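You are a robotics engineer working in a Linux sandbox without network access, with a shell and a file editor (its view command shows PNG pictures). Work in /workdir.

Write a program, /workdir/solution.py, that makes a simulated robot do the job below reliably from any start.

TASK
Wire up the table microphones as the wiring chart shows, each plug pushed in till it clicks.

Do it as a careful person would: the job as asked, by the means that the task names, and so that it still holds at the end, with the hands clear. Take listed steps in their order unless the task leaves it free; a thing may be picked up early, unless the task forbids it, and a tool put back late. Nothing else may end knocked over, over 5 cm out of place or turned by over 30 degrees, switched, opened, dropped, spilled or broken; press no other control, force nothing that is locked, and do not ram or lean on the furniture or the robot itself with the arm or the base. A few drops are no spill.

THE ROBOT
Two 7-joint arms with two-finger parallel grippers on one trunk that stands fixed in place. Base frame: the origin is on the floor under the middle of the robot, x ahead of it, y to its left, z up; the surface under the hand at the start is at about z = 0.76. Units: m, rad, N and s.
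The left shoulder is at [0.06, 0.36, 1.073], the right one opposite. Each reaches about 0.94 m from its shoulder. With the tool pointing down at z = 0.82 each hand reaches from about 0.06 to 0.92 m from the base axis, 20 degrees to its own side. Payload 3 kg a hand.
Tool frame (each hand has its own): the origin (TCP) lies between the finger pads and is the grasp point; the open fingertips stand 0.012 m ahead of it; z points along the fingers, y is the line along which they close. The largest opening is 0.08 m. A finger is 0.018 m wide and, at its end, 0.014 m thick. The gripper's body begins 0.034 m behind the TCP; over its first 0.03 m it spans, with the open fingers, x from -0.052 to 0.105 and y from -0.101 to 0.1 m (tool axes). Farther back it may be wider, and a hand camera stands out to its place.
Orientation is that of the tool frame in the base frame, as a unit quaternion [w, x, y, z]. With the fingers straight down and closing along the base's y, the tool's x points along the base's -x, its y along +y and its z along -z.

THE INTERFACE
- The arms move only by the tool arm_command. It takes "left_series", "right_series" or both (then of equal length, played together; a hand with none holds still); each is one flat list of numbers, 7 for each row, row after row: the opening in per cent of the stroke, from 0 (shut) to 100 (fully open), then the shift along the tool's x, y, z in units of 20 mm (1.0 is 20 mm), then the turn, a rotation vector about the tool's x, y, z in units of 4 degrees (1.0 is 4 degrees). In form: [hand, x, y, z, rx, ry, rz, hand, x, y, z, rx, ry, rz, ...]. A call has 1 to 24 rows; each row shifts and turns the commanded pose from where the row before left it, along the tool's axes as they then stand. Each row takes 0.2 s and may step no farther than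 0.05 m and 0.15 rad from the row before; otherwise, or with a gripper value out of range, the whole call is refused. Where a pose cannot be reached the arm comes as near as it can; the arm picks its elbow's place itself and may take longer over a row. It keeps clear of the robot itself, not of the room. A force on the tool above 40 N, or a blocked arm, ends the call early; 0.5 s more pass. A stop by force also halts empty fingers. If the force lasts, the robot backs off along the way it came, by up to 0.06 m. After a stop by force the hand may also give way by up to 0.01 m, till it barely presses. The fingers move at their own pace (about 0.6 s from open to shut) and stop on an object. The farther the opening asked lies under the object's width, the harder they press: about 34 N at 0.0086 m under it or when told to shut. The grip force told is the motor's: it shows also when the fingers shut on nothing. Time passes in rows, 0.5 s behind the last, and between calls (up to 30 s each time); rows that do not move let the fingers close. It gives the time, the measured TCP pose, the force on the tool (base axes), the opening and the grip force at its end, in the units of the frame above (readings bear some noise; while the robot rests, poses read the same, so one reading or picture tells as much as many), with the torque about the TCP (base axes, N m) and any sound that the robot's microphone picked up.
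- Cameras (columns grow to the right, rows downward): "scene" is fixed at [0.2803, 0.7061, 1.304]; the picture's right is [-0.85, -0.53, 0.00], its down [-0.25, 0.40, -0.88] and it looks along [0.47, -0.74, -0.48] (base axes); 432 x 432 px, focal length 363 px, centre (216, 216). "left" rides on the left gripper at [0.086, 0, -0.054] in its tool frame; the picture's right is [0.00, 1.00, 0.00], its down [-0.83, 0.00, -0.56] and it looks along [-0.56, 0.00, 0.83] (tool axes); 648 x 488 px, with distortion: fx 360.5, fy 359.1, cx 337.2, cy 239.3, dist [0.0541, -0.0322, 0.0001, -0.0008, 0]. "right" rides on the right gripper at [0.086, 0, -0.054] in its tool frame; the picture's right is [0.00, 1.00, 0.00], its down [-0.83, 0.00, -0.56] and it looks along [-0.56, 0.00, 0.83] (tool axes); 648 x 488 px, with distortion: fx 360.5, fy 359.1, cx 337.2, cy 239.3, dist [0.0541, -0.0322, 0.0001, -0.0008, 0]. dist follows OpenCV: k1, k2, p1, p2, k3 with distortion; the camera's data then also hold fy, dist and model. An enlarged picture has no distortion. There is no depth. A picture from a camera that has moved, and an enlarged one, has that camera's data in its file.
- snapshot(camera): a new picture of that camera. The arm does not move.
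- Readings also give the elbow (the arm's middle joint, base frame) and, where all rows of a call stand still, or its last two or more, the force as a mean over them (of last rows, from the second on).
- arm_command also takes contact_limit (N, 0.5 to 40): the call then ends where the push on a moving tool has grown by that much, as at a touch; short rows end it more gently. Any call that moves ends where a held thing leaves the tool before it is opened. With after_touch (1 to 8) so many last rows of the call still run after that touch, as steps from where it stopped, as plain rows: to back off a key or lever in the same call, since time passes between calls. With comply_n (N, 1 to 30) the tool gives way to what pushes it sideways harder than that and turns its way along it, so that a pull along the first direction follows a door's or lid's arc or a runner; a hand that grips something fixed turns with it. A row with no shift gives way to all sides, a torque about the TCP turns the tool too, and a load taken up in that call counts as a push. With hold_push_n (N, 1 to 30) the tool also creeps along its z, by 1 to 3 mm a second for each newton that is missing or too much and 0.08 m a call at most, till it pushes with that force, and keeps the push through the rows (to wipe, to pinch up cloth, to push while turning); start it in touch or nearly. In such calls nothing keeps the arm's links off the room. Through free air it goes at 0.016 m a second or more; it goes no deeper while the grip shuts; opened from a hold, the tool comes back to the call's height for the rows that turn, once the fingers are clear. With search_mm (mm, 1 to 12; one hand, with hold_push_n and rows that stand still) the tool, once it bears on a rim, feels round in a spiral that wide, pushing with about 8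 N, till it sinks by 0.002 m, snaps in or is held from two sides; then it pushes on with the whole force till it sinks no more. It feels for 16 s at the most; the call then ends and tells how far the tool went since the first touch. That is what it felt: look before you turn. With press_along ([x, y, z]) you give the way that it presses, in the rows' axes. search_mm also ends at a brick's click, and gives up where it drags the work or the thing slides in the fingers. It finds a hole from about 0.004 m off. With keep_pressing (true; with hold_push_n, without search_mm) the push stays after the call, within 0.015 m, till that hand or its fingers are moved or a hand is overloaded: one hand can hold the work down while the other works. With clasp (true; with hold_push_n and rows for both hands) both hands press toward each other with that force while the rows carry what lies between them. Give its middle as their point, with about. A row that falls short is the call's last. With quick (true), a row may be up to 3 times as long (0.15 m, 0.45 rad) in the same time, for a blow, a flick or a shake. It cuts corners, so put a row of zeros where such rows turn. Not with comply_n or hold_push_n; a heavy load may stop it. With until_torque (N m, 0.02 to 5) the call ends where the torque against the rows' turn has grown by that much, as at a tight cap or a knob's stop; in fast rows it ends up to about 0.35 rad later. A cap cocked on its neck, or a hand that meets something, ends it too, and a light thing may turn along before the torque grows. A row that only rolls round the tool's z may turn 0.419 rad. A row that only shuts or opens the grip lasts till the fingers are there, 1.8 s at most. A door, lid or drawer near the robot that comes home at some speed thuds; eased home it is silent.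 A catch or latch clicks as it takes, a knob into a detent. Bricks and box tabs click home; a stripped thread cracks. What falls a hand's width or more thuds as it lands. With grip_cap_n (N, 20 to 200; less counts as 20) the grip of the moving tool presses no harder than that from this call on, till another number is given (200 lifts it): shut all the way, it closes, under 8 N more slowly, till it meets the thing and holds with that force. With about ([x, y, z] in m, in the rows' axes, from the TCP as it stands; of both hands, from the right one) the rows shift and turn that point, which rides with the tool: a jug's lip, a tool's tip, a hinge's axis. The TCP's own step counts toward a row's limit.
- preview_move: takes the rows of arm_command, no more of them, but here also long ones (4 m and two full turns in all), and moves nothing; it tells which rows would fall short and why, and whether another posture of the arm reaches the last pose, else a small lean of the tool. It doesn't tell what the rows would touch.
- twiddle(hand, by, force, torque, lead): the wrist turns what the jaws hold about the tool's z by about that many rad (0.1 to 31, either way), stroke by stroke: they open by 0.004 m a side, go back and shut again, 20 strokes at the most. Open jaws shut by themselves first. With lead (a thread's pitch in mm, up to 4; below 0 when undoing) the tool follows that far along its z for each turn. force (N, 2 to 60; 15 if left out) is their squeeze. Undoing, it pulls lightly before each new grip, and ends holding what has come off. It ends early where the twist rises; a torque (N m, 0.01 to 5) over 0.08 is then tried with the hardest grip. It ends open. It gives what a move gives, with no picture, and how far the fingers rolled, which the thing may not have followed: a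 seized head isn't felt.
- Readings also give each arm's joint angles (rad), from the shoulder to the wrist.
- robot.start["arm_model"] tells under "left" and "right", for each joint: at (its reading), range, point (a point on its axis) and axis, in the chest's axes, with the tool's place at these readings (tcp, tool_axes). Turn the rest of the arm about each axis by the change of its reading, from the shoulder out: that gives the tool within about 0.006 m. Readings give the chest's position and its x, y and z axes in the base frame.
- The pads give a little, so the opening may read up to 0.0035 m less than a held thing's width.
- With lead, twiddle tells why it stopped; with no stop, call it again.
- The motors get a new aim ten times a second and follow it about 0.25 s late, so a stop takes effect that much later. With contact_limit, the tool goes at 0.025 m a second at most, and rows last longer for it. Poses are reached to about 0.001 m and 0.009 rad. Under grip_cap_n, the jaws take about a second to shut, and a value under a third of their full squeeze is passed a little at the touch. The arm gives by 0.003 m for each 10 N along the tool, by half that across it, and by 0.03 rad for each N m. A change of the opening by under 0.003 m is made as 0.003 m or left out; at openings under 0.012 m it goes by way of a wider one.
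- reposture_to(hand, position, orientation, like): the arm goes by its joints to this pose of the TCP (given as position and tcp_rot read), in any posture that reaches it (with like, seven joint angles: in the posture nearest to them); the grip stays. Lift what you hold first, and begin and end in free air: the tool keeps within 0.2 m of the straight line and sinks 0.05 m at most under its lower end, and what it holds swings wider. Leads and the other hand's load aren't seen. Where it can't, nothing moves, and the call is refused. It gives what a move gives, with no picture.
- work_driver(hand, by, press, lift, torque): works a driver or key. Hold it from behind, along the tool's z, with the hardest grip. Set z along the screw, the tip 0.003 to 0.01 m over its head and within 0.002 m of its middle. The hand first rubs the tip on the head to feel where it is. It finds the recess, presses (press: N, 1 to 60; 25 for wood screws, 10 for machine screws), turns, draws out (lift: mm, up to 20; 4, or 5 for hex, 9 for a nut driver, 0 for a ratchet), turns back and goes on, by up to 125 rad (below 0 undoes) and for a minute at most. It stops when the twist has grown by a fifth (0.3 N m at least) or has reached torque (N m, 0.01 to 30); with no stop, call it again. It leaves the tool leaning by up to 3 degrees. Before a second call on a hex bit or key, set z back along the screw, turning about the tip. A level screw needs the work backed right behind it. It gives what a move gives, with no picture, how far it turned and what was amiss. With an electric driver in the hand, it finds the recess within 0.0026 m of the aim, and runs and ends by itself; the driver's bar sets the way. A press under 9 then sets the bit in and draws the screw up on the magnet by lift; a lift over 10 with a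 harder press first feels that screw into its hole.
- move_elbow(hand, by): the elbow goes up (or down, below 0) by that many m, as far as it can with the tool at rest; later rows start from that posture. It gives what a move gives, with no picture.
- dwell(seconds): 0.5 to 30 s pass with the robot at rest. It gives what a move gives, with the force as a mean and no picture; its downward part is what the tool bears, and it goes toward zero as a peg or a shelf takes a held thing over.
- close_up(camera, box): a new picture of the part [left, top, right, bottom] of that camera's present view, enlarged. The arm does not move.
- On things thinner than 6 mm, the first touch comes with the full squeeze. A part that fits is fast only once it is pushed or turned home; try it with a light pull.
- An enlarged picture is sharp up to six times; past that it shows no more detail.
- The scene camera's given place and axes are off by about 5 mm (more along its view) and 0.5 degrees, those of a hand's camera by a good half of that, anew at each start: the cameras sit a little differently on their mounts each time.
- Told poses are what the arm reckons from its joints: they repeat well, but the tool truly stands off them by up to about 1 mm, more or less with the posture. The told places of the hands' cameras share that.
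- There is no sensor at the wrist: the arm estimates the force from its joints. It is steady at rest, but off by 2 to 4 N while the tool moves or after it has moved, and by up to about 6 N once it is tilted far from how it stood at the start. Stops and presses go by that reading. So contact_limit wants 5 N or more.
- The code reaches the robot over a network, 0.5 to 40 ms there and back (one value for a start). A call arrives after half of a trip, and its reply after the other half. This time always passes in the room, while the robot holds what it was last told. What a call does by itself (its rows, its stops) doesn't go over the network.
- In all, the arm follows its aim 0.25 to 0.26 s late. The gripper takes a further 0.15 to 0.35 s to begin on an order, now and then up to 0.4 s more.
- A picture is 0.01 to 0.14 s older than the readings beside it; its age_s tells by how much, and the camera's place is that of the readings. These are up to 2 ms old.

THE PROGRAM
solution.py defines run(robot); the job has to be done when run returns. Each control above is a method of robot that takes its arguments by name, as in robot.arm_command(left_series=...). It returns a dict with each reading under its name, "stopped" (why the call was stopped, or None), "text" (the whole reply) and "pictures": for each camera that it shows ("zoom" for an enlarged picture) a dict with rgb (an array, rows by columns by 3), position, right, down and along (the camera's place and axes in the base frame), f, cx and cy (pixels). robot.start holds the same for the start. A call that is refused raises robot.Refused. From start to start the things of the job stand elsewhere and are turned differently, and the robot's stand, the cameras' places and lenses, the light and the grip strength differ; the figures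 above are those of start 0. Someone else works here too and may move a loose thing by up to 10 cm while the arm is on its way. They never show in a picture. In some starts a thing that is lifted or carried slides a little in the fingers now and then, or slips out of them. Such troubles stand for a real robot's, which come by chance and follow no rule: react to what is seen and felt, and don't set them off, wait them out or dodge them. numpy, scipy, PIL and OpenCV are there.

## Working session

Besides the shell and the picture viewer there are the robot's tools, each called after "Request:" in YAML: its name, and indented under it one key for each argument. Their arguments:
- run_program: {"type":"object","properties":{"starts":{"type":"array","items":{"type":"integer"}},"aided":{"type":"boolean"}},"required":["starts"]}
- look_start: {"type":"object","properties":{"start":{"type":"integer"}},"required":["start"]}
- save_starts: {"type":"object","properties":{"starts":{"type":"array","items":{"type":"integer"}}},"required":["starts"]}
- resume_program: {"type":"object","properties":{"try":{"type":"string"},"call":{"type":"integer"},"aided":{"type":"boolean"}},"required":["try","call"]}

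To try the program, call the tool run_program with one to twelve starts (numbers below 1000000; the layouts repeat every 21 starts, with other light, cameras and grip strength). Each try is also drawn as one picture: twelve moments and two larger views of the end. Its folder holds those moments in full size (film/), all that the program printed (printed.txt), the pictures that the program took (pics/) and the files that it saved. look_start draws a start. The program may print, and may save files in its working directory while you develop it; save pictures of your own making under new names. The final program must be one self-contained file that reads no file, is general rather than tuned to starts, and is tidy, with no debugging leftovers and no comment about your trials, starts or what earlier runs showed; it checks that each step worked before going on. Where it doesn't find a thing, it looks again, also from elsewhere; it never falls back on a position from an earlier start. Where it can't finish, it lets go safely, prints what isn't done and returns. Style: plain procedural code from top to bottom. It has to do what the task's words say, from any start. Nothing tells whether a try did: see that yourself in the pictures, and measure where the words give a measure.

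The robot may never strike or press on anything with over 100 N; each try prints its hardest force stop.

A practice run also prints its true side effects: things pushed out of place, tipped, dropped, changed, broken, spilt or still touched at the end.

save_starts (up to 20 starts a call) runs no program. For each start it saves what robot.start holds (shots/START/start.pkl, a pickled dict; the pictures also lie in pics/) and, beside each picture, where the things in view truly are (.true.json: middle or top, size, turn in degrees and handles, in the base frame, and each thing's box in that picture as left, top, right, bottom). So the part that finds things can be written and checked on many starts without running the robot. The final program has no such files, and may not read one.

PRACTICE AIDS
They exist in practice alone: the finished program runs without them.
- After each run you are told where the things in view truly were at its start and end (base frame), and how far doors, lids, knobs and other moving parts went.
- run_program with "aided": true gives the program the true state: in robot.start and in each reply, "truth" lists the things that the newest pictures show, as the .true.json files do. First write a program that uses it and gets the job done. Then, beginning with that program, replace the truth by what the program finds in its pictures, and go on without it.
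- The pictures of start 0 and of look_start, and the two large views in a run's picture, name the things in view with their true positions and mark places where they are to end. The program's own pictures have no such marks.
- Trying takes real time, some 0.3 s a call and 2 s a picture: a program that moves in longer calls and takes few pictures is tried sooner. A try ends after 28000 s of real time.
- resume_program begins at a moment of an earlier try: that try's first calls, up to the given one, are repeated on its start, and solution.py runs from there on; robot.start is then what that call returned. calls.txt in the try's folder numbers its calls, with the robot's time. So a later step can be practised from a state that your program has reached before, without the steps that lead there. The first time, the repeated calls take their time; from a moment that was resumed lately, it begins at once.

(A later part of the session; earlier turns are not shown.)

```bash
cd /workdir && cat src/g_plan.py src/e_moves.py
```

```text
# ---------------------------------------------------------------- choosing the next step

def crowding(plug, grip):
    """How much lies where the fingers and the camera come down for this grip."""
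    tilt, _, back, lift, _ = grip
    axes = level_axes(plug['heading'])

    def most(layer, along, across):
        patch = np.stack(np.meshgrid(along, np.append(across, -across), 0.0), -1)
        return map_at(layer, plug['place'] + patch @ axes.T).max()

    fingers = np.linspace(-0.006, 0.012, 6) - back, np.linspace(0.015, 0.028, 6)
    camera = np.linspace(-0.125, -0.075, 9) - back, np.linspace(0.003, 0.024, 4)
    return (4 * most('plugs', *fingers) + (0.7 if lift > 0.005 else 2) * most('cords', *fingers)
            + (2 * most('plugs', *camera) if tilt > 25 else 0))


def under_loop(place):
    """Whether a place lies where the cord between two wired sockets hangs."""
    for pair in CHART:
        if all(socket in state['wired'] for socket in pair):
            one, two = (plug_in(socket)['place'] for socket in pair)
            middle = (one + two) / 2
            if abs(place[1] - middle[1]) < abs(one[1] - two[1]) / 2 + 0.032 and place[0] > middle[0] - 0.155:
                return True
    return False


def socket_costs(socket):
    """The hands and grips that can put a plug into a socket, each with a cost for being cramped there."""
    plug = plug_in(socket, 0.0 if socket in STACK_SOCKETS else 0.006)
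    costs = {}
    for grip in UPRIGHT_GRIPS + LOW_GRIPS:
        there = grip_stance(plug, grip)[:3]
        for hand in SIDE:
            if hand_room(*there) > -0.004 and reaches(hand, *there):
                costs[hand, grip] = max(0.006 - hand_room(*there), 0) / (0.008 if socket in STACK_SOCKETS else 0.003)
    return costs


def cheapest_grip(plug, allowed):
    """Cost, hand and grip of the best way to take a plug, out of the allowed hands and grips."""
    options = [(np.inf, None, None)]
    for grip in UPRIGHT_GRIPS + LOW_GRIPS + ROLLED_GRIPS:
        there = grip_stance(plug, grip)
        hands = [hand for hand in SIDE if (hand, grip) in allowed and reaches(hand, *there)]
        room = hand_room(*there) if hands else 0
        if room > 0.002:
            failures = sum(np.linalg.norm(place - plug['place']) < 0.012 and (1 + (failed == grip)) for place, failed in state['failed'] if failed)
            cost = (grip[4] + (0.5 if 'raked' in plug else crowding(plug, grip)) + max(0.006 - room, 0) / 0.004
                    + 3.5 * failures + 7 * under_loop(plug['place']))
            options += [(cost + allowed[hand, grip] + 0.3 * (hand != state['working']), hand, grip) for hand in hands]
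    return min(options, key=lambda option: option[0])


def trailed(plug, ends):
    """Where a lead's loose plug comes to lie when the other end of its cord is taken along these places."""
    place, heading = plug['place'], plug['heading']
    for begin, end in zip(ends, ends[1:]):
        for share in np.linspace(0.2, 1, 5):
            away = at_height(place - begin - share * (end - begin), 0)
            pulled = np.linalg.norm(away) - (CORD_LENGTH + 0.015)
            if pulled > 0:
                place = place - pulled * away / np.linalg.norm(away)
                heading += wrap(heading_of(away) - heading) * min(pulled / 0.05, 1)
    return {**plug, 'place': place, 'heading': heading}


def plug_steps(plugs, pair, allowed):
    """The ways to put one of a lead's plugs into one of the pair's open sockets: cost, plug, socket, hand and grip."""
    steps = []
    for plug, other in (plugs, plugs[::-1]):
        for socket, partner in (pair, pair[::-1]):
            if 'socket' in plug or socket in state['wired'] or (plug_in(socket)['place'][2] > LOW_Z and partner not in state['wired']):
                continue
            cost, hand, grip = cheapest_grip(plug, allowed[socket])
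            if 'socket' not in other and cost < np.inf:
                home = plug_in(socket)
                bend = home['place'] - 0.06 * ahead(home['heading'])
                span = np.linalg.norm((other['place'] - bend)[:2])
                bend += 0.04 * (bend - other['place']) / span
                rest = trailed(other, [boot_end(plug), bend])
                crossed = (rest['place'][1] - home['place'][1]) * (plug_in(partner)['place'][1] - home['place'][1]) < 0
                doubled = (other['place'] - plug['place']) @ (other['place'] - home['place']) < 0
                cost += (25 * max(0.24 - span, 0) + 4 * max(span - 0.28, 0) + 2 * crossed + 8 * doubled
                         + min(cheapest_grip(rest, allowed[partner])[0], 2.5 + cheapest_grip(rest, allowed[None])[0], 8))
            steps.append((cost, plug, socket, hand, grip))
    return steps


def best_place(plug, other, hand, grip, pair, allowed):
    """Where to lay a plug so that its lead is easiest to plug in from there: cost and the plug as it would lie."""
    options = [(np.inf, plug)]
    for x in np.arange(0.615, 0.73, 0.022):
        for y in plug['place'][1] + np.arange(-0.28, 0.29, 0.04):
            place = np.array([x, y, PLUG_Z])
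            if 'socket' in other:
                rest, away = other, place - (other['place'] - 0.07 * ahead(other['heading']))
                fits = 0.13 < np.linalg.norm(away[:2]) < 0.235
            else:
                rest = trailed(other, [boot_end(plug), place])
                away = place - rest['place']
                fits = np.linalg.norm(away) > 0.26
            moved = {**plug, 'place': place, 'heading': heading_of(away)}
            there = grip_stance(moved, grip)[:3]
            if fits and -0.73 < y < 0.56 and np.linalg.norm(place - plug['place']) > 0.03 and reaches(hand, *there) and hand_room(*there) > 0.006:
                patch = place + np.stack(np.meshgrid(*[np.linspace(-1, 1, 13)] * 2, 0), -1) * [0.03, 0.018, 0] @ level_axes(moved['heading']).T
                under = 2 * map_at('cords', patch[4:-4]).max() + 15 * map_at('plugs', patch).max()
                after = min(step[0] for step in plug_steps((moved, rest), pair, allowed))
                options.append((after + under + 3 * np.linalg.norm(place - plug['place']), moved))
    return min(options, key=lambda option: option[0])


def best_stroke(lead, plug, other, pair, allowed):
    """How to draw a cord aside with shut fingers, so that this plug of it comes to lie better: cost, hand, begin and end."""
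    cord = np.column_stack([lead['cord'], np.full(len(lead['cord']), TABLE_Z + 0.0155)])
    strokes = [(np.inf, None)]
    for before, spot, after in zip(cord[::2], cord[2::2], cord[4::2]):
        far = np.linalg.norm((spot - plug['place'])[:2])
        for across in (leftward(heading_of(after - before)), leftward(heading_of(before - after))) if far < 0.17 else ():
            begin = spot - (0.014 + 0.006 * abs(across[1])) * across
            for length in (0.05, 0.07, 0.09, 0.11, 0.13):
                end = begin + length * across
                hands = [hand for hand in SIDE if reaches(hand, begin, 0, 20) and reaches(hand, end, 0, 20)]
                if (not hands or end[0] < min(TABLE_EDGE_X + 0.06, begin[0]) or min(hand_room(begin, 0, 20), hand_room(end, 0, 20)) < 0.003
                        or 'socket' in other and np.linalg.norm(end - other['place']) > CORD_LENGTH - 0.02):
                    break
                moved = {**plug, 'place': plug['place'] + (length - 0.016) * np.clip(1.05 - 5 * far, 0, 0.8) * across, 'raked': True}
                then = min([step[0] for step in plug_steps((moved, other), pair, allowed) if step[1] is moved]
                           + [4 + cheapest_grip(moved, allowed[None])[0], 12 + 40 * (abs(moved['place'][0] - 0.65) - abs(plug['place'][0] - 0.65))])
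                way = np.linspace(begin, end, 16)
                cost = (then + 20 * length + 10 * abs(far - 0.06) + 3 * map_at('plugs', way).max() + 1.5 * map_at('cords', way[:1])[0]
                        + 0.7 * map_at('cords', way[8:]).max() + 4 * (under_loop(begin) or under_loop(end))
                        + 2 * sum(np.linalg.norm(place - begin) < 0.02 for place, grip in state['failed'] if not grip))
                strokes.append((cost, hands[0], begin, end))
    return min(strokes, key=lambda stroke: stroke[0])


# ---------------------------------------------------------------- the job

CHART = [('control LINE', 'seat 1 IN'), ('seat 1 OUT', 'seat 2 IN'), ('seat 2 OUT', 'seat 3 IN'),
         ('seat 3 OUT', 'seat 4 IN'), ('control USB', 'call box USB'), ('control REC', 'recorder IN')]


def note_wired(socket):
    state['wired'].append(socket)
    if not state['clicked']:
        state['unlatched'].append(socket)
    note_obstacles()


def plug_up(plug, socket, hand, grip):
    """Takes a plug from the table to a socket and pushes it home."""
    state['clicked'] = False
    if not measure_socket(hand, socket):
        dbg('  socket not seen')
        if socket not in STACK_SOCKETS and squeeze_home(socket):
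            note_wired(socket)
        return
    held = pick_up(hand, plug, grip)
    if held and start_plug(held, socket):
        if socket in STACK_SOCKETS:
            stays = push_home(held, socket)
        else:
            leave_started(held, socket)
            stays = state['clicked'] or squeeze_home(socket)
        if stays:
            note_wired(socket)


def move_plug(plug, hand, grip, moved):
    held = pick_up(hand, plug, grip)
    if held:
        carry(held, {**moved, 'place': moved['place'] + 0.02 * UP})
        lay_down(held)


def next_step(leads, pair):
    """Plugs in the easiest plug; where none is easy, moves or rakes one to a better place first."""
    allowed = {socket: socket_costs(socket) for socket in pair}
    allowed[None] = {(hand, grip): 0.0 for hand in SIDE for grip in UPRIGHT_GRIPS + ROLLED_GRIPS}
    steps = [(np.inf, None)]
    for lead in leads:
        # Leads that lie near the units go first, before wired cords come to hang over them.
        lead['rank'] = 12 * (0.75 - lead['cord'][:, 0].mean()) if len(leads) > 1 else 0.0
        unsure = 6 * ('socket' in lead['plugs'][0] and lead['margin'] < 3)
        steps += [(cost + lead['rank'] + unsure, plug_up, *how) for cost, *how in plug_steps(lead['plugs'], pair, allowed)]
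    for lead in leads:
        for plug, other in (lead['plugs'], lead['plugs'][::-1]):
            extra = 3 + lead['rank'] + state['moves']
            if 'socket' not in plug and extra + 1 < min(step[0] for step in steps):
                cost, hand, grip = cheapest_grip(plug, allowed[None])
                if extra + cost < min(step[0] for step in steps):
                    then, moved = best_place(plug, other, hand, grip, pair, allowed)
                    steps.append((extra + cost + then, move_plug, plug, hand, grip, moved))
                cost, *stroke = best_stroke(lead, plug, other, pair, allowed)
                steps.append((extra + cost, rake, *stroke))
    cost, step, *details = min(steps, key=lambda step: step[0])
    dbg(' step', step and step.__name__, 'cost', cost, [(d['place'][:2], d['heading']) if isinstance(d, dict) else d for d in details[:5]], 'of', sorted((round(float(s[0]), 1), s[1].__name__[0]) for s in steps[1:])[:6])
    if step:
        state['moves'] += step is not plug_up
        step(*details)


def wire(pair):
    """Joins two sockets with a lead, looking at the table anew before every step."""
    colour = plug_in(pair[0])['colour']
    state['moves'], misses = 0, 0
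    for _ in range(12):
        done = [socket for socket in pair if socket in state['wired']]
        if len(done) == 2 or misses > 2:
            break
        scan_table(SIDE if misses else ['left' if pair[0] in STACK_SOCKETS else 'right'], 0.07 * (misses > 1))
        leads = find_leads(colour, *done, limit=36 + 18 * misses)
        dbg('SCAN', pair, done, [(round(float(l['cost'])), round(float(l['margin']))) for l in leads])
        misses = 0 if leads else misses + 1
        if leads:
            next_step(leads, pair)


def run(robot):
    start(robot)
    if survey_units():
        for pair in CHART:
            wire(pair)
    dbg_end()
    for hand in SIDE:
        park(hand)
    missing = [socket for pair in CHART for socket in pair if socket not in state['wired'] or socket in state['unlatched']]
    print('Not plugged in: ' + ', '.join(missing) if missing else 'All leads are plugged in.')


# ---------------------------------------------------------------- moving and looking

TRAVEL_Z, CARRY_Z = 0.90, 0.82
# Points on a hand in its tool frame: fingers, body, the nose on its front and the camera behind.
HAND_OUTLINE = np.array(
    [(x, y, z) for x in (-0.009, 0.009) for y, z in ((-0.045, -0.025), (-0.028, 0.012), (0, 0.012), (0.028, 0.012), (0.045, -0.025))]
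    + [(x, y, z) for y in np.linspace(-0.101, 0.101, 15) for x, z in ((-0.017, -0.034), (0.017, -0.034), (-0.03, -0.07), (0.03, -0.07))]
    + [(-0.052, y, -0.046) for y in (-0.01, 0.01)]
    + [(x, y, z) for y in (-0.02, 0, 0.02) for x, z in ((0.08, -0.034), (0.105, -0.064), (0.06, -0.06))])
STATIONS = {'left': (0.37, 0.19, 0.01), 'right': (0.0, -0.20, -0.40, -0.60)}


def hand_room(point, *angles):
    """The least distance between a hand in this stance and the obstacles; below 0 where they overlap."""
    outline = point + HAND_OUTLINE @ tool_axes(*angles).T
    middles, axes, halves = state['obstacles']
    outside = np.abs((outline - middles[:, None]) @ axes) - halves[:, None]
    return (np.linalg.norm(np.maximum(outside, 0), axis=-1) + np.minimum(outside.max(-1), 0)).min()


def way_room(stances):
    return min(hand_room(*between(*ends, share)) for ends in zip(stances, stances[1:]) for share in np.linspace(0, 1, 16))


def note_obstacles():
    state['obstacles'] = [np.array(column) for column in zip(*obstacles())]


def travel(hand, point, heading, tilt, roll=0.0):
    """Takes an empty hand to a stance, over the top of whatever is between; the other one stands aside."""
    if state['working'] not in (None, hand):
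        park(state['working'])
    state['working'] = hand
    here = stance(hand)
    there = (point, wrist_heading(hand, point, heading), tilt, roll)
    level = max(TRAVEL_Z, min(here[0][2], point[2]))
    stances = [there]
    if here[0][2] < level - 0.005:
        stances.insert(0, (at_height(here[0], level), *here[1:]))
    if point[2] < level - 0.005:
        stances.insert(-1, (at_height(point, level), *there[1:]))
    return go(hand, stances)


def park(hand):
    state['working'] = None
    travel(hand, np.array([0.36, 0.36 * SIDE[hand], 0.98]), 0, 0)
    state['working'] = None


def survey_units():
    """Finds all units; where one is missed, looks again from other places."""
    views = []
    park('left')
    for x, z, aside in ((0.62, 0.925, 0.0), (0.58, 0.95, 0.10), (0.65, 0.91, -0.10)):
        for hand, stops in (('right', (-0.52, -0.25)), ('left', (0.0, 0.26))):
            seen = []
            for y in stops:
                travel(hand, np.array([x, y + aside, z]), 0, 22)
                seen.append(look(hand))
            calibrate(hand, seen + [state['first view'][hand]])
            views += seen
        state['units'] = find_units(views)
        if state['units']:
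            for unit in state['units'].values():
                fit_unit(unit, views)
                unit['first place'] = unit['place']
            note_obstacles()
            for view in views: dbg_keep(view, 'unit')
            return True
    return False


def scan_table(hands, aside=0.0):
    """Maps the table in front of these hands."""
    views = []
    for hand in sorted(hands, key=lambda hand: hand != state['working']):
        state['opening'][hand] = 0.08
        stops = STATIONS[hand]
        for y in stops if stance(hand)[0][1] > np.mean(stops) else stops[::-1]:
            travel(hand, np.array([0.655, y + aside * SIDE[hand], 1.0]), 0, -18)
            view = look(hand)
            dbg_keep(view, 'over')
            views.append(mark_colours(view))
    state['table'] = map_table(views)


def measure_socket(hand, socket):
    """Looks at a socket from close by and moves its unit to what is seen; tells whether it was found."""
    unit = unit_of(socket)
    for back, aside in ((0.05, 0.0), (0.07, 0.02), (0.06, -0.03)):
        travel(hand, socket_place(unit, socket) + level_axes(unit['heading']) @ [-back, aside, 0.07], unit['heading'], 20)
        view = look(hand)
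        dbg_keep(view, 'socket')
        ray = plate_ray(view, unit, socket, 0.022)
        if ray is not None:
            was = dict(unit)
            for _ in range(2):
                mouth = view['origin'] + ray * (unit['sockets'][socket][2] - view['origin'][2]) / ray[2]
                unit['place'] = unit['place'] + mouth - socket_place(unit, socket)
                unit['heading'] = face_heading(view, unit)
                unit['place'] = unit['place'] + mouth - socket_place(unit, socket)
                finer = plate_ray(view, unit, socket, 0.004)
                ray = ray if finer is None else finer
            note_obstacles()
            dbg('  socket', socket, hand, 'moved', 1000 * (mouth - socket_place(was, socket))[:2], 'turned', unit['heading'] - was['heading'])
            return True
    return False
```

```bash
cd /workdir && cat src/c_units.py src/d_leads.py
```

```text
# ---------------------------------------------------------------- units and their sockets

LOW_Z, HIGH_Z = 0.784, 0.840
# Each socket: its colour, how far left of its unit's middle it is, and its height.
STACK_SOCKETS = {'control LINE': ('blue', -0.095, LOW_Z), 'control USB': ('white', -0.010, LOW_Z),
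                 'control REC': ('red', 0.085, LOW_Z), 'call box USB': ('white', -0.056, HIGH_Z),
                 'recorder IN': ('red', 0.033, HIGH_Z)}
SEAT_SOCKETS = {'IN': ('blue', 0.032, LOW_Z), 'OUT': ('blue', -0.032, LOW_Z)}
STACK_SIZE, SEAT_SIZE = (0.130, 0.244, 0.114), (0.120, 0.116, 0.0545)
PLATE_HOLE = {'blue': (0.0148, 0.0112), 'white': (0.0134, 0.0058), 'red': (0.0055, 0.0055)}


def colour_level(rgb, colour):
    red, green, blue = np.moveaxis(rgb, -1, 0)
    if colour == 'blue':
        return np.maximum(blue - np.maximum(red, (red + green) / 2), 0)
    if colour == 'red':
        return np.maximum(red - 1.75 * green + 0.25 * blue, 0)
    return np.minimum(np.minimum(red, green), blue)


def plate_pattern(colour, across, up, soft):
    """How strongly a socket's plate shows its colour at these offsets from its middle."""
    def box(width, height):
        return (np.clip((width / 2 - np.abs(across)) / soft + 0.5, 0, 1)
                * np.clip((height / 2 - np.abs(up)) / soft + 0.5, 0, 1))
    face = 0.65 if colour == 'white' else 0.0
    return face + (1 - face) * box(0.022, 0.017) - box(*PLATE_HOLE[colour])


def plate_map(view, colour, places):
    """How well a plate fits the picture at each of these places."""
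    level = blur(colour_level(view['rgb'], colour), 0.8)
    across, up = (a.ravel() for a in np.meshgrid(np.array([-13, -9, -4.5, 0, 4.5, 9, 13]) / 1000,
                                                 np.array([-10.5, -7, -2, 2, 7, 10.5]) / 1000))
    pattern = plate_pattern(colour, across, up, 0.002)
    pattern = (pattern - pattern.mean()) / np.linalg.norm(pattern - pattern.mean())
    middle = project(view, places)
    rise = project(view, places + 0.01 * UP) - middle
    best = np.zeros(places.shape[:-1])
    for heading in (-20, 0, 20):
        side = project(view, places + 0.01 * leftward(heading)) - middle
        values = np.stack([sample(level, middle + 100 * (a * side + u * rise)) for a, u in zip(across, up)], -1)
        values -= values.mean(-1, keepdims=True)
        best = np.maximum(best, values @ pattern / np.sqrt((values ** 2).sum(-1) + 300))
    return best * sample(clear_of_fingers(view), middle)


def find_plates(views, colour):
    """Low sockets of a colour, from left to right."""
    x, y = np.meshgrid(np.arange(0.68, 0.92, 0.002), np.arange(-0.80, 0.50, 0.0015), indexing='ij')
    places = np.dstack([x, y, np.full_like(x, LOW_Z)])
    fit = np.max([plate_map(view, colour, places) for view in views], axis=0)
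    peaks = (fit == ndimage.maximum_filter(fit, size=(41, 41))) & (fit > 0.72)
    return sorted(places[peaks], key=lambda place: -place[1])


def make_unit(place, heading, size, sockets):
    return {'place': at_height(place, TABLE_Z), 'heading': heading, 'size': size, 'sockets': sockets}


def unit_of(socket):
    return next(unit for unit in state['units'].values() if socket in unit['sockets'])


def socket_place(unit, name):
    _, left, z = unit['sockets'][name]
    return at_height(unit['place'] + left * leftward(unit['heading']), z)


def find_units(views):
    """The stack of control unit, call box and recorder, and the four seats; None unless all are seen."""
    blues = find_plates(views, 'blue')
    span = STACK_SOCKETS['control REC'][1] - STACK_SOCKETS['control LINE'][1]
    pairs = [(red, blue) for red in find_plates(views, 'red') for blue in blues
             if red[1] > blue[1] and abs(np.linalg.norm(red - blue) - span) < 0.010]
    if not pairs:
        return None
    rec, line = pairs[0]
    heading = heading_of(rec - line) - 90
    units = {'stack': make_unit(line - STACK_SOCKETS['control LINE'][1] * leftward(heading), heading,
                                STACK_SIZE, STACK_SOCKETS)}
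    rest = [blue for blue in blues if blue[1] < line[1]]
    while len(rest) > 1:
        left = rest.pop(0)
        if abs(np.linalg.norm(left - rest[0]) - 2 * SEAT_SOCKETS['IN'][1]) < 0.011:
            right, name = rest.pop(0), f'seat {len(units)}'
            units[name] = make_unit((left + right) / 2, heading_of(left - right) - 90, SEAT_SIZE,
                                    {f'{name} {port}': socket for port, socket in SEAT_SOCKETS.items()})
    return units if len(units) == 5 else None


def plate_ray(view, unit, name, within=0.007):
    """The direction in which the picture shows a socket's middle, or None."""
    colour, place, left = unit['sockets'][name][0], socket_place(unit, name), leftward(unit['heading'])
    grain, reach = 0.00025, int(within / 0.00025)
    across, up = np.meshgrid(np.arange(-54 - reach, 55 + reach) * grain, np.arange(-42 - reach, 43 + reach) * grain)
    pixels = project(view, place + across[..., None] * left + up[..., None] * UP)
    if sample(clear_of_fingers(view), pixels[reach:-reach, reach:-reach]).min() < 0.5:
        return None
    pattern = plate_pattern(colour, across, up, 0.0008)[reach:-reach, reach:-reach]
    fit = cv2.matchTemplate(sample(colour_level(view['rgb'], colour), pixels), pattern.astype(np.float32),
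                            cv2.TM_CCOEFF_NORMED)
    if fit.max() < 0.7:
        return None
    crest = np.maximum(fit - fit.max() + 0.03, 0)
    row, column = np.array(ndimage.center_of_mass(crest)) - reach
    ray = place + grain * (column * left + row * UP) - view['origin']
    return ray / np.linalg.norm(ray)


def fit_unit(unit, views):
    """Moves a unit to where the pictures show its sockets; returns the sightings."""
    def misses(x, sightings):
        trial = {**unit, 'place': at_height(x, TABLE_Z), 'heading': 1000 * x[2]}
        offsets = [np.cross(socket_place(trial, name) + x[3] * UP - view['origin'], ray) for name, view, ray in sightings]
        return 1000 * np.append(np.ravel(offsets), 0.5 * x[3])

    for _ in range(2):
        sightings = [(name, view, plate_ray(view, unit, name)) for name in unit['sockets'] for view in views]
        sightings = [sighting for sighting in sightings if sighting[2] is not None]
        if len({name for name, _, _ in sightings}) < 2:
            break
        x = least_squares(misses, [*unit['place'][:2], unit['heading'] / 1000, 0], args=(sightings,),
                          x_scale=1e-3, loss='soft_l1').x
        unit.update(place=at_height(x, TABLE_Z), heading=1000 * x[2], rise=x[3])
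    return sightings


def face_heading(view, unit):
    """A unit's heading, from the edge that its light face makes with the table."""
    turn, back, left = np.meshgrid(np.arange(-15, 15.1, 0.25), np.arange(-0.008, 0.0081, 0.0004),
                                   np.linspace(-0.45, 0.45, 40) * unit['size'][1], indexing='ij')
    heading = np.radians(unit['heading'] + turn)
    edge = (unit['place'] + back[..., None] * ahead(unit['heading'])
            + left[..., None] * np.stack([-np.sin(heading), np.cos(heading), 0 * heading], -1))
    level = np.log(blur(colour_level(view['rgb'], 'white'), 1.0) + 20)
    above, below = project(view, edge + 0.001 * UP), project(view, edge - 0.001 * UP)
    step = np.clip(sample(level, above) - sample(level, below), 0, 1) * sample(clear_of_fingers(view), below)
    return unit['heading'] + turn.flat[step.mean(-1).argmax() * turn.shape[-1]]


# ---------------------------------------------------------------- plugs and cords

PLUG_Z, CORD_Z, CORD_LENGTH = 0.7665, 0.7630, 0.284
BODY_LENGTH, BODY_HEIGHT, BOOT_LENGTH, BOOT_WIDTH = 0.026, 0.013, 0.010, 0.009
BODY_WIDTH = {'blue': 0.016, 'white': 0.016, 'red': 0.013}
TIP_LENGTH = {'blue': 0.013, 'white': 0.009, 'red': 0.014}
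FULL_LEVEL = {'blue': 60.0, 'white': 110.0, 'red': 60.0}
MAP_CORNER, MAP_END, MAP_GRAIN = np.array([0.48, -0.84]), np.array([0.92, 0.70]), 0.001


def plug_in(socket, short_by=0.0):
    """The plug as it stands in a socket."""
    unit = unit_of(socket)
    return {'colour': unit['sockets'][socket][0], 'heading': unit['heading'], 'socket': socket,
            'place': socket_place(unit, socket) - (BODY_LENGTH / 2 + short_by) * ahead(unit['heading'])}


def boot_end(plug):
    return plug['place'] - (BODY_LENGTH / 2 + BOOT_LENGTH) * ahead(plug['heading'])


def obstacles():
    """The units and the plugs in them as boxes: middle, axes and half sizes."""
    boxes = [(unit['place'] + unit['size'][0] / 2 * ahead(unit['heading']), level_axes(unit['heading']),
              np.array(unit['size']) * [0.5, 0.5, 1]) for unit in state['units'].values()]
    for plug in map(plug_in, state['wired']):
        boxes.append((plug['place'] - BOOT_LENGTH / 2 * ahead(plug['heading']), level_axes(plug['heading']),
                      np.array([0.020, 0.012, 0.009])))
    return boxes


def box_corners(half):
    return np.array([[x, y, z] for x in (-1, 1) for y in (-1, 1) for z in (-1, 1)]) * half


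def mark_colours(view):
    """Adds to a picture from above how much each colour stands out in narrow things on the table."""
    view['free'] = clear_of_fingers(view)
    for middle, axes, half in obstacles():
        corners = middle + box_corners(half) @ axes.T
        corners[:, 2] = np.maximum(corners[:, 2], TABLE_Z + 0.012)
        if abs(middle[1] - view['origin'][1]) < 0.5:
            cv2.fillConvexPoly(view['free'], cv2.convexHull(project(view, corners).astype(np.int32)), 0)
    for colour, full in FULL_LEVEL.items():
        level = blur(colour_level(view['rgb'], colour), 0.7)
        view[colour] = cv2.morphologyEx(level, cv2.MORPH_TOPHAT, np.ones((41, 41), np.uint8)) / full
    return view


def map_table(views):
    """Maps from above of how strongly the nearest picture shows each colour, and of the wide things among them.

    The lamps' reflections are white too, but they move with the camera: white has to show in two pictures.
    """
    x, y = np.meshgrid(*(np.arange(a, b, MAP_GRAIN) for a, b in zip(MAP_CORNER, MAP_END)), indexing='ij')
    places = np.dstack([x, y, np.full_like(x, PLUG_Z - 0.002)])
    pixels = [project(view, places) for view in views]
    distances = [np.where(sample(view['free'], seen) > 0.99, np.linalg.norm(places - view['origin'], axis=-1), 9)
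                 for view, seen in zip(views, pixels)]
    order = np.argsort(distances + [0 * x + 5], axis=0)[:2]
    table = {}
    for colour in FULL_LEVEL:
        levels = np.array([sample(view[colour], seen) for view, seen in zip(views, pixels)] + [0 * x], np.float32)
        first, second = np.take_along_axis(levels, order, 0)
        table[colour] = np.where(order[1] < len(views), np.minimum(first, second), first) if colour == 'white' else first
        table['wide', colour] = cv2.morphologyEx(table[colour], cv2.MORPH_OPEN,
                                                 cv2.getStructuringElement(cv2.MORPH_ELLIPSE, (9, 9)))
    table['cords'] = np.minimum(np.max([table[colour] for colour in FULL_LEVEL], axis=0), 1)
    table['plugs'] = np.minimum(np.max([table['wide', colour] for colour in FULL_LEVEL], axis=0), 1)
    return table


def map_at(layer, places):
    return sample(state['table'][layer], (places[..., 1::-1] - MAP_CORNER[::-1]) / MAP_GRAIN)


def plug_pattern(colour):
    """Points round a plug, along it and across, and how much of its colour each should show."""
    along, across = (a.ravel() for a in np.meshgrid(np.arange(-0.039, 0.034, 0.002), np.arange(-0.014, 0.0141, 0.002)))
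    width = np.select([along > BODY_LENGTH / 2, along > -BODY_LENGTH / 2, along > -BODY_LENGTH / 2 - BOOT_LENGTH],
                      [-1, BODY_WIDTH[colour] + 0.001, 0.008], 0.005)
    shown = np.clip((width / 2 - np.abs(across)) / 0.003 + 0.5, 0, 1)
    if colour == 'white':
        shown[(along > BODY_LENGTH / 2) & (along < BODY_LENGTH / 2 + TIP_LENGTH[colour]) & (np.abs(across) < 0.007)] = 0.5
    return along, across, (shown - shown.mean()) / np.linalg.norm(shown - shown.mean())


def find_plugs(colour):
    """What looks like a plug of this colour on the table, best seen first."""
    along, across, pattern = plug_pattern(colour)

    def best_fit(place, heading, shifts, turns):
        x, y, turn = (a.reshape(-1, 1) for a in np.meshgrid(place[0] + shifts, place[1] + shifts, heading + turns))
        cos, sin = np.cos(np.radians(turn)), np.sin(np.radians(turn))
        values = map_at(colour, np.stack([x + along * cos - across * sin, y + along * sin + across * cos], -1))
        values -= values.mean(1, keepdims=True)
        fit = values @ pattern / np.sqrt((values ** 2).sum(1) + 0.004 * len(pattern))
        return (x.flat[fit.argmax()], y.flat[fit.argmax()]), turn.flat[fit.argmax()], fit.max()

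    wide = blur(state['table']['wide', colour], 4)
    wide[:int((TABLE_EDGE_X - 0.015 - MAP_CORNER[0]) / MAP_GRAIN)] = 0
    found = []
    for cell in np.argwhere((wide == ndimage.maximum_filter(wide, 13)) & (wide > 0.25)):
        place, heading, fit = best_fit(MAP_CORNER + MAP_GRAIN * cell, 0, np.arange(-0.009, 0.01, 0.003), np.arange(0, 360, 10))
        if fit > 0.55:
            place, heading, fit = best_fit(place, heading, np.arange(-0.003, 0.0031, 0.00075), np.arange(-9, 10, 1.5))
            found.append({'colour': colour, 'place': at_height(place, PLUG_Z), 'heading': wrap(heading), 'fit': fit})
    plugs = []
    for plug in sorted(found, key=lambda plug: -plug['fit']):
        if plug['fit'] > 0.65 and all(np.linalg.norm(plug['place'] - other['place']) > 0.015 for other in plugs):
            plugs.append(plug)
    return plugs[:12]


def follow_cord(plug):
    """The likeliest ways of the cord that leaves a plug: for each length near a cord's, points, last headings and costs."""
    step, turns = 0.005, np.arange(-24, 25, 6)
    ways, headings, costs = boot_end(plug)[None, None, :2], np.array([plug['heading'] + 180.0]), np.zeros(1)
    ends = []
    for length in np.arange(step, CORD_LENGTH + 0.03, step):
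        parent, turn = np.repeat(np.arange(len(costs)), len(turns)), np.tile(turns, len(costs))
        headings = headings[parent] + turn
        points = ways[parent, -1] + step * np.column_stack([np.cos(np.radians(headings)), np.sin(np.radians(headings))])
        # A cord that leaves a socket hangs in the air at first, and shows a little off its place.
        unsure = 'socket' in plug and length < 0.03
        costs = costs[parent] + (turn / 20) ** 2 + np.clip(1 - map_at(plug['colour'], points), 0, 0.1 if unsure else 1)
        order = np.argsort(costs)
        cells = np.round(points[order] / 0.002) @ [1e3, 1e6] + headings[order] % 360 // 12
        keep = order[np.sort(np.unique(cells, return_index=True)[1])[:900]]
        ways, headings, costs = np.concatenate([ways[parent[keep]], points[keep, None]], 1), headings[keep], costs[keep]
        if length > CORD_LENGTH - 0.03:
            ends.append((ways, headings, costs + ((length - CORD_LENGTH) / 0.008) ** 2))
    return ends


def best_way(cord, other=None):
    """The cost and the points of a cord's likeliest way, to another plug if one is given."""
    best = (np.inf, None)
    for ways, headings, costs in cord:
        if other:
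            costs = (costs + np.linalg.norm(ways[:, -1] - boot_end(other)[:2], axis=1) / 0.002
                     + (wrap(headings - other['heading']) / 20) ** 2)
        if costs.min() < best[0]:
            best = (costs.min(), ways[costs.argmin()])
    return best


def pairings(plugs, costs, limit):
    """All ways to pair off these plugs, with their cost; two plugs that are left over cost as much as the limit."""
    if not plugs:
        return [(0.0, [])]
    first, *rest = plugs
    ways = [(cost + limit / 2, pairs) for cost, pairs in pairings(rest, costs, limit)]
    for other in rest:
        if costs[first, other] < limit:
            ways += [(cost + costs[first, other], pairs + [(first, other)])
                     for cost, pairs in pairings([plug for plug in rest if plug != other], costs, limit)]
    return ways


def find_leads(colour, socket=None, limit=36):
    """The loose leads of a colour, or the one that hangs from a socket.

    Each has its two plugs, its cord's points, and by how much this pairing beats any other.
    """
    plugs = ([plug_in(socket)] if socket else []) + find_plugs(colour)
    cords = [follow_cord(plug) for plug in plugs]
    ways = [[best_way(cord, plug) for plug in plugs] for cord in cords]
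    costs = np.array([[cost for cost, _ in row] for row in ways]).reshape(len(plugs), len(plugs))
    doubt = np.array([40 * max(0.85 - plug.get('fit', 1), 0) for plug in plugs])
    costs = np.minimum(costs, costs.T) + doubt + doubt[:, None]
    (least, pairs), *others = sorted(pairings(list(range(len(plugs))), costs, limit))
    leads = [{'plugs': (plugs[a], plugs[b]), 'cord': min(ways[a][b], ways[b][a], key=lambda way: way[0])[1],
              'margin': next(cost for cost, rival in others if (a, b) not in rival) - least, 'cost': costs[a, b]}
             for a, b in pairs]
    return [lead for lead in leads if lead['plugs'][0].get('socket') == socket]


def fit_plug(view, plug, spans):
    """Moves a plug till its outline fits a close picture.

    Spans: how far it may be off along, across and up (m), in heading and in pitch (degrees).
    """
    corners = box_corners(np.array([BODY_LENGTH, BODY_WIDTH[plug['colour']], BODY_HEIGHT]) / 2)
    axes, chance = level_axes(plug['heading']), np.random.default_rng(0)

    def outlines(changes):
        turns = Rotation.from_euler('ZY', changes[:, 3:] * [1, -1], degrees=True).as_matrix()
        return project(view, plug['place'] + (changes[:, None, :3] + corners @ turns.transpose(0, 2, 1)) @ axes.T)

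    level = blur(colour_level(view['rgb'], plug['colour']), 1.0)
    near = project(view, plug['place'] + chance.uniform(-0.012, 0.012, (400, 3)) * [1, 1, 0])
    level = np.minimum(level / max(0.8 * np.percentile(sample(level, near), 85), 0.5 * FULL_LEVEL[plug['colour']]), 1)
    best, spans = np.zeros(5), np.array(spans, float)
    for shrink, reach in ((1, 5.0), (0.5, 3.5), (0.25, 2.5), (0.15, 2.0), (0.08, 2.0)):
        changes = np.clip(best + shrink * spans * chance.uniform(-1, 1, (2000, 5)), -spans, spans)
        hull = cv2.convexHull(outlines(best[None])[0].astype(np.float32), returnPoints=False).ravel()
        begin = outlines(changes)[:, hull]
        run = np.roll(begin, -1, 1) - begin
        length = np.linalg.norm(run, axis=-1)
        outward = (np.stack([run[..., 1], -run[..., 0]], -1) / length[..., None])[:, :, None]
        edge = begin[:, :, None] + run[:, :, None] * np.linspace(0.06, 0.94, 9)[:, None]
        soft = blur(level, reach / 2.5)
        step = (sample(soft, edge - reach * outward) - sample(soft, edge + reach * outward)).mean(-1)
        fit = (step * length).sum(1) / length.sum(1)
        best = changes[np.argsort(-fit)[:15]].mean(0)
    return {**plug, 'place': plug['place'] + axes @ best[:3], 'heading': plug['heading'] + best[3],
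            'pitch': best[4], 'fit': fit.max()}
```

```bash
cd /workdir && cat dev/dbg.py dev/lg.py dev/t_draw.py dev/t_plan.py dev/sh.py dev/maps.py; nproc; free -g
```

```text
import pickle
DBG = {'n': 0}
np.set_printoptions(precision=4, suppress=True, linewidth=200)
def dbg(*a):
    def f(x):
        if isinstance(x, (float, np.floating)): return round(float(x), 3 if abs(x) < 1 else 1) if abs(x) > 0.03 else round(float(x), 4)
        if isinstance(x, np.ndarray): return [f(y) for y in x]
        if isinstance(x, (tuple, list)): return [f(y) for y in x]
        return x
    with open('log.txt', 'a') as o: print(f"[{state['now']['t']:.0f}|{DBG['n']}|c{DBG.get('calls', 0)}]", *[f(x) for x in a], file=o)
def dbg_keep(view, tag):
    DBG['n'] += 1
    v = dict(view); v['rgb'] = view['rgb'].astype(np.uint8); v['truth'] = state['now'].get('truth'); v['t'] = state['now']['t']
    v['units'] = state.get('units'); v['wired'] = list(state.get('wired', [])); v['held'] = DBG.get('held')
    v['state'] = {k: state[k] for k in ('heading', 'opening', 'mount', 'working', 'failed', 'moves') if k in state}; v['calls'] = DBG.get('calls', 0)
    pickle.dump(v, open(f"v{DBG['n']:03d}_{tag}.pkl", 'wb'))
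def dbg_look(hand, tag):
    v = look(hand); dbg_keep(v, tag); return v
def dbg_end():
    dbg('END', len(state['wired']))
    if state.get('units'):
        for hand, stops in (('left', (0.26, 0.0)), ('right', (-0.25, -0.52))):
            for y in stops: travel(hand, np.array([0.62, y, 0.925]), 0, 22); dbg_look(hand, 'end')
def V(*a): return np.array(a, float)
_call = call
def call(name, **arguments):
    DBG['calls'] = DBG.get('calls', 0) + 1
    return _call(name, **arguments)
def dbg_front(hand, socket):
    if socket not in STACK_SOCKETS: dbg_look(hand, 'front')
def dbg_true():
    out = []
    for t in state['now'].get('truth') or []:
        if 'plug' in t['name']:
            c = t['name'].split()[0]; h = t['yaw'] + 90
            out.append({'colour': c, 'heading': h, 'tilt': t['tilt'], 'place': np.array(t['centre']) - ahead(h) * (TIP_LENGTH[c] - BOOT_LENGTH) / 2})
    return out
import sys,re,glob
for d in sorted(glob.glob(f'/workdir/runs/{sys.argv[1]}')):
    print('==',d.split('/')[-1]); t0=float(sys.argv[2]) if len(sys.argv)>2 else 0; t1=float(sys.argv[3]) if len(sys.argv)>3 else 1e9
    sq=[]; push=[]; line=''
    def flush():
        global sq,push,line
        if sq: line+=' sq'+sq[-1]; sq=[]
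        if push: line+=' push '+' '.join(push[-3:]); push=[]
    for l in open(d+'/log.txt'):
        m=re.match(r'\[(\d+)\|(\d+)\|c(\d+)\] +(.*)',l.rstrip())
        if not m: continue
        t,n,c,b=m.groups()
        if not t0<=float(t)<=t1: continue
        N=[float(x) for x in re.findall(r'-?\d+\.?\d*(?:e-?\d+)?',b)]
        if re.match(r'\d+ \[',b):
            sq.append(f"{N[0]:.0f}:{N[1]:.0f}/{N[2]:.1f}"+('*' if 'SNAP' in b else f' g{N[7]:.0f}')); continue
        if b.startswith('push'): push.append(f"{N[0]:.0f}:{N[1]:.0f}"+('*' if 'True' in b else '')); continue
        flush()
        if b.startswith('SCAN'): print(line); line=f"[{t}|{n}|c{c}]"+(' NONE' if b.endswith('[]') else '')
        elif b.startswith('step'):
            b=re.sub(r"[\[\]',]",'',re.sub(r' of .*','',b[5:])); w=b.split()
            if w[0]=='plug_up':
                m=re.search(r'(seat \d \w+|control \w+|call box USB|recorder IN) (\w)\w+ (\d+) (-?\d+) (\S+)',b)
                line+=f" {m[1].replace('seat ','S').replace('control ','')} {m[2].upper()}{m[3]}{'r' if m[4]!='0' else ''}{'b' if m[5]=='0.015' else ''} c{float(w[2]):.0f} @{float(w[3]):.2f},{float(w[4]):.2f},{float(w[5]):.0f}"
            else: line+=' '+re.sub(r'(\.\d\d)\d+',r'\1',b).replace('0.','.').replace('cost ','c')[:80]
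        elif b.startswith('socket not'): line+=' |SOCKET NOT SEEN'
        elif b.startswith('socket'): line+=f" |sock {N[-3]:.0f},{N[-2]:.0f},{N[-1]:.0f}" if max(map(abs,N[-3:]))>2.5 else ''
        elif b.startswith('hover'): line+=f" |hov {N[0]:.2f}" if N[0]<0.42 else ''
        elif b.startswith('gripped'): line+=f" w{1000*N[0]:.1f}" if not (14.7<1000*N[0]<15.4 or 11.7<1000*N[0]<12.4) else ''
        elif b.startswith('carry'): line+=f" way{N[0]:.0f}" if N[0] else ''
        elif b.startswith('stopped'): line+='' if 'as much as was asked' in b else ' STOP'+('40' if 'at 40' in b else '('+b.split('hand):')[-1][:45]+')')
        elif b.startswith('touch'): line+=f" t{N[0]:.1f}"+('*' if 'True' in b else '')
        elif b.startswith('deeper'): line+=f">{N[0]:.1f}"
        elif b.startswith('side'): line+=f" |side{n}"+(f" f{N[0]:.2f}" if N[0]<0.42 else '')+f" {N[1]:.0f},{N[2]:.1f},{N[3]:.0f}"
        elif b.startswith('squeeze'): line+=' OUTER' if 'OUTER' in b else ''
        elif b.startswith('['): pass
        else: line+=' |'+b[:110]
    flush(); print(line)
import sys; sys.path.insert(0,'/workdir/dev')
from data import *
g=load_src(); S=g['state']; g['dbg']=lambda *a:None; ims=[]
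COL={'blue':(60,120,255),'white':(255,255,255),'red':(255,60,60)}
def px(p): return int((0.62-p[1])/0.002),int((0.88-p[0])/0.002)
def draw(units,leads,label):
    im=np.zeros((185,680,3),np.uint8)+35; im[px([.545,0])[1]:]=0
    for u in units.values():
        a=[u['place']+k*u['size'][1]/2*g['leftward'](u['heading'])+d*u['size'][0]*g['ahead'](u['heading']) for k,d in ((-1,0),(1,0),(1,1),(-1,1))]
        cv2.fillConvexPoly(im,np.array([px(p) for p in a]),(110,110,110))
        for n in u['sockets']:
            if u['sockets'][n][2]<.8: cv2.circle(im,px(g['socket_place'](u,n)),3,COL[u['sockets'][n][0]],-1)
    for l in leads:
        c=COL[l['plugs'][0]['colour']]; cv2.polylines(im,[np.array([px(p) for p in l['cord']])],False,c,1,cv2.LINE_AA)
        for p in l['plugs']:
            cv2.line(im,px(p['place']-.013*g['ahead'](p['heading'])),px(p['place']+.018*g['ahead'](p['heading'])),c,5)
            ok=[gr for gr in g['GRIPS'] if g['hand_room'](*g['grip_stance'](p,gr))>.002]
            t='X' if not ok else ('r' if all(gr[1] for gr in ok) else '')
            cv2.putText(im,t,(px(p['place'])[0]-4,px(p['place'])[1]-6),0,.45,(255,255,0),1)
    cv2.putText(im,label,(4,20),0,0.6,(0,255,0),2); return im
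def leads_of(s):
    f=f'/workdir/dev/cache/leads{s}.pkl'; over,units,true=layout(g,s)
    S.update(units=units,wired=[],failed=[],working='left',moves=0); g['note_obstacles']()
    S['table']=g['map_table']([g['mark_colours'](v) for v in over])
    if not os.path.exists(f): pickle.dump([l for c in COL for l in g['find_leads'](c)],open(f,'wb'))
    return units,pickle.load(open(f,'rb'))
if __name__=='__main__':
    for s in range(20):
        if layout(g,s)[1]: ims.append(draw(*leads_of(s),str(s)))
    sheet(ims,2)
import sys; sys.path.insert(0,'/workdir/dev')
from t_draw import *
def f(x):
    if isinstance(x,(float,np.floating)): return round(float(x),2)
    if isinstance(x,(np.ndarray,tuple,list)): return [f(y) for y in x]
    return x
last={}
g['dbg']=lambda *a: None
for n in ('plug_up','move_plug','rake'):
    def fn(*a,n=n): last['s']=(n,a)
    fn.__name__=n; g[n]=fn
ims=[]
for s in range(20):
    units,leads=leads_of(s); im=draw(units,leads,str(s)); t0=time.time()
    for pair in (g['CHART'][0],g['CHART'][1]):
        S['moves']=0; last.clear()
        L=[l for l in leads if l['plugs'][0]['colour']=='blue']
        if len(L)<4 and pair==g['CHART'][0]: continue
        L.sort(key=lambda l:-l['cord'][:,1].mean()); L=L[:1] if pair==g['CHART'][0] else L[-3:]
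        g['next_step'](L,pair)
        if not last: continue
        n,a=last['s']
        if n=='plug_up': cv2.arrowedLine(im,px(a[0]['place']),px(g['plug_in'](a[1])['place']),(0,255,0),1,tipLength=.1)
        if n=='move_plug': cv2.arrowedLine(im,px(a[0]['place']),px(a[3]['place']),(255,160,0),2,tipLength=.15)
        if n=='rake': cv2.arrowedLine(im,px(a[1]),px(a[2]),(255,0,255),2,tipLength=.2)
    print(round(time.time()-t0),end=' '); ims.append(im)
sheet(ims,2)
import sys; sys.path.insert(0,'/workdir/dev')
from off import *
import numpy as np, cv2, os, re
run=sys.argv[1]; pat=sys.argv[2]; cols=int(sys.argv[3]); sc=float(sys.argv[4])
ims=[]
for r in sorted(glob.glob(f'/workdir/runs/{run}')):
  for f in sorted(glob.glob(f'{r}/v*.pkl')):
    n=os.path.basename(f)[:-4]
    if re.search(pat,n):
        v=pickle.load(open(f,'rb')); im=np.ascontiguousarray(v['rgb'][::-1,::-1]); cv2.putText(im,f"{os.path.basename(r)} {n} t{v['t']:.0f}",(4,480),0,0.6,(0,255,0),2); ims.append(im)
sheet(ims,cols,scale=sc)
# maps.py RUN [regex on first view number] : true-colour top views of each scan
import sys,re; sys.path.insert(0,'/workdir/dev')
from data import *
g=load_src('a','b','c','d'); S=g['state']
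r=glob.glob(f'/workdir/runs/{sys.argv[1]}')[0]; want=[int(x) for x in sys.argv[2].split(',')]; cols=int(sys.argv[3]) if len(sys.argv)>3 else 2
fs={int(f.split('/')[-1][1:4]):f for f in glob.glob(r+'/v*.pkl')}
ims=[]
for n in want:
    V=[]; k=n
    while k in fs and fs[k].endswith('over.pkl') and len(V)<6: V.append(loadv(fs[k])); k-=1
    ys=[v['origin'][1] for v in V]
    x,y=np.meshgrid(np.arange(0.90,0.48,-0.001),np.arange(max(ys)+0.22,min(ys)-0.25,-0.001),indexing='ij'); P=np.dstack([x,y,0*x+0.765])
    best=np.full(x.shape,9.0); im=np.zeros(x.shape+(3,),np.uint8)
    for v in V:
        px=g['project'](v,P); d=np.where(g['sample'](g['clear_of_fingers'](v),px)>.99,np.linalg.norm(P-v['origin'],axis=-1),9); m=d<best
        im[m]=g['sample'](v['rgb'],px)[m]; best=np.minimum(best,d)
    cv2.putText(im,f"v{n} t{V[0]['t']:.0f} y0={max(ys)+0.22:.2f}",(4,410),0,0.6,(0,255,0),2); ims.append(im)
sheet(ims,cols,scale=float(sys.argv[4]) if len(sys.argv)>4 else 0.8)
2
               total        used        free      shared  buff/cache   available
Mem:               3           0           3           0           0           3
Swap:              0           0           0
```

```bash
cd /workdir && sed -i "s/for gr in g\['GRIPS'\] if/for gr in g['UPRIGHT_GRIPS']+g['LOW_GRIPS']+g['ROLLED_GRIPS'] if/" dev/t_draw.py && time python3 dev/t_plan.py
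```

```text
0 3 0 3 1 1 5 3 0 3 7 1 3 1 4 6 5 0 4 1 
real	1m0.223s
user	1m0.398s
sys	0m0.620s
```

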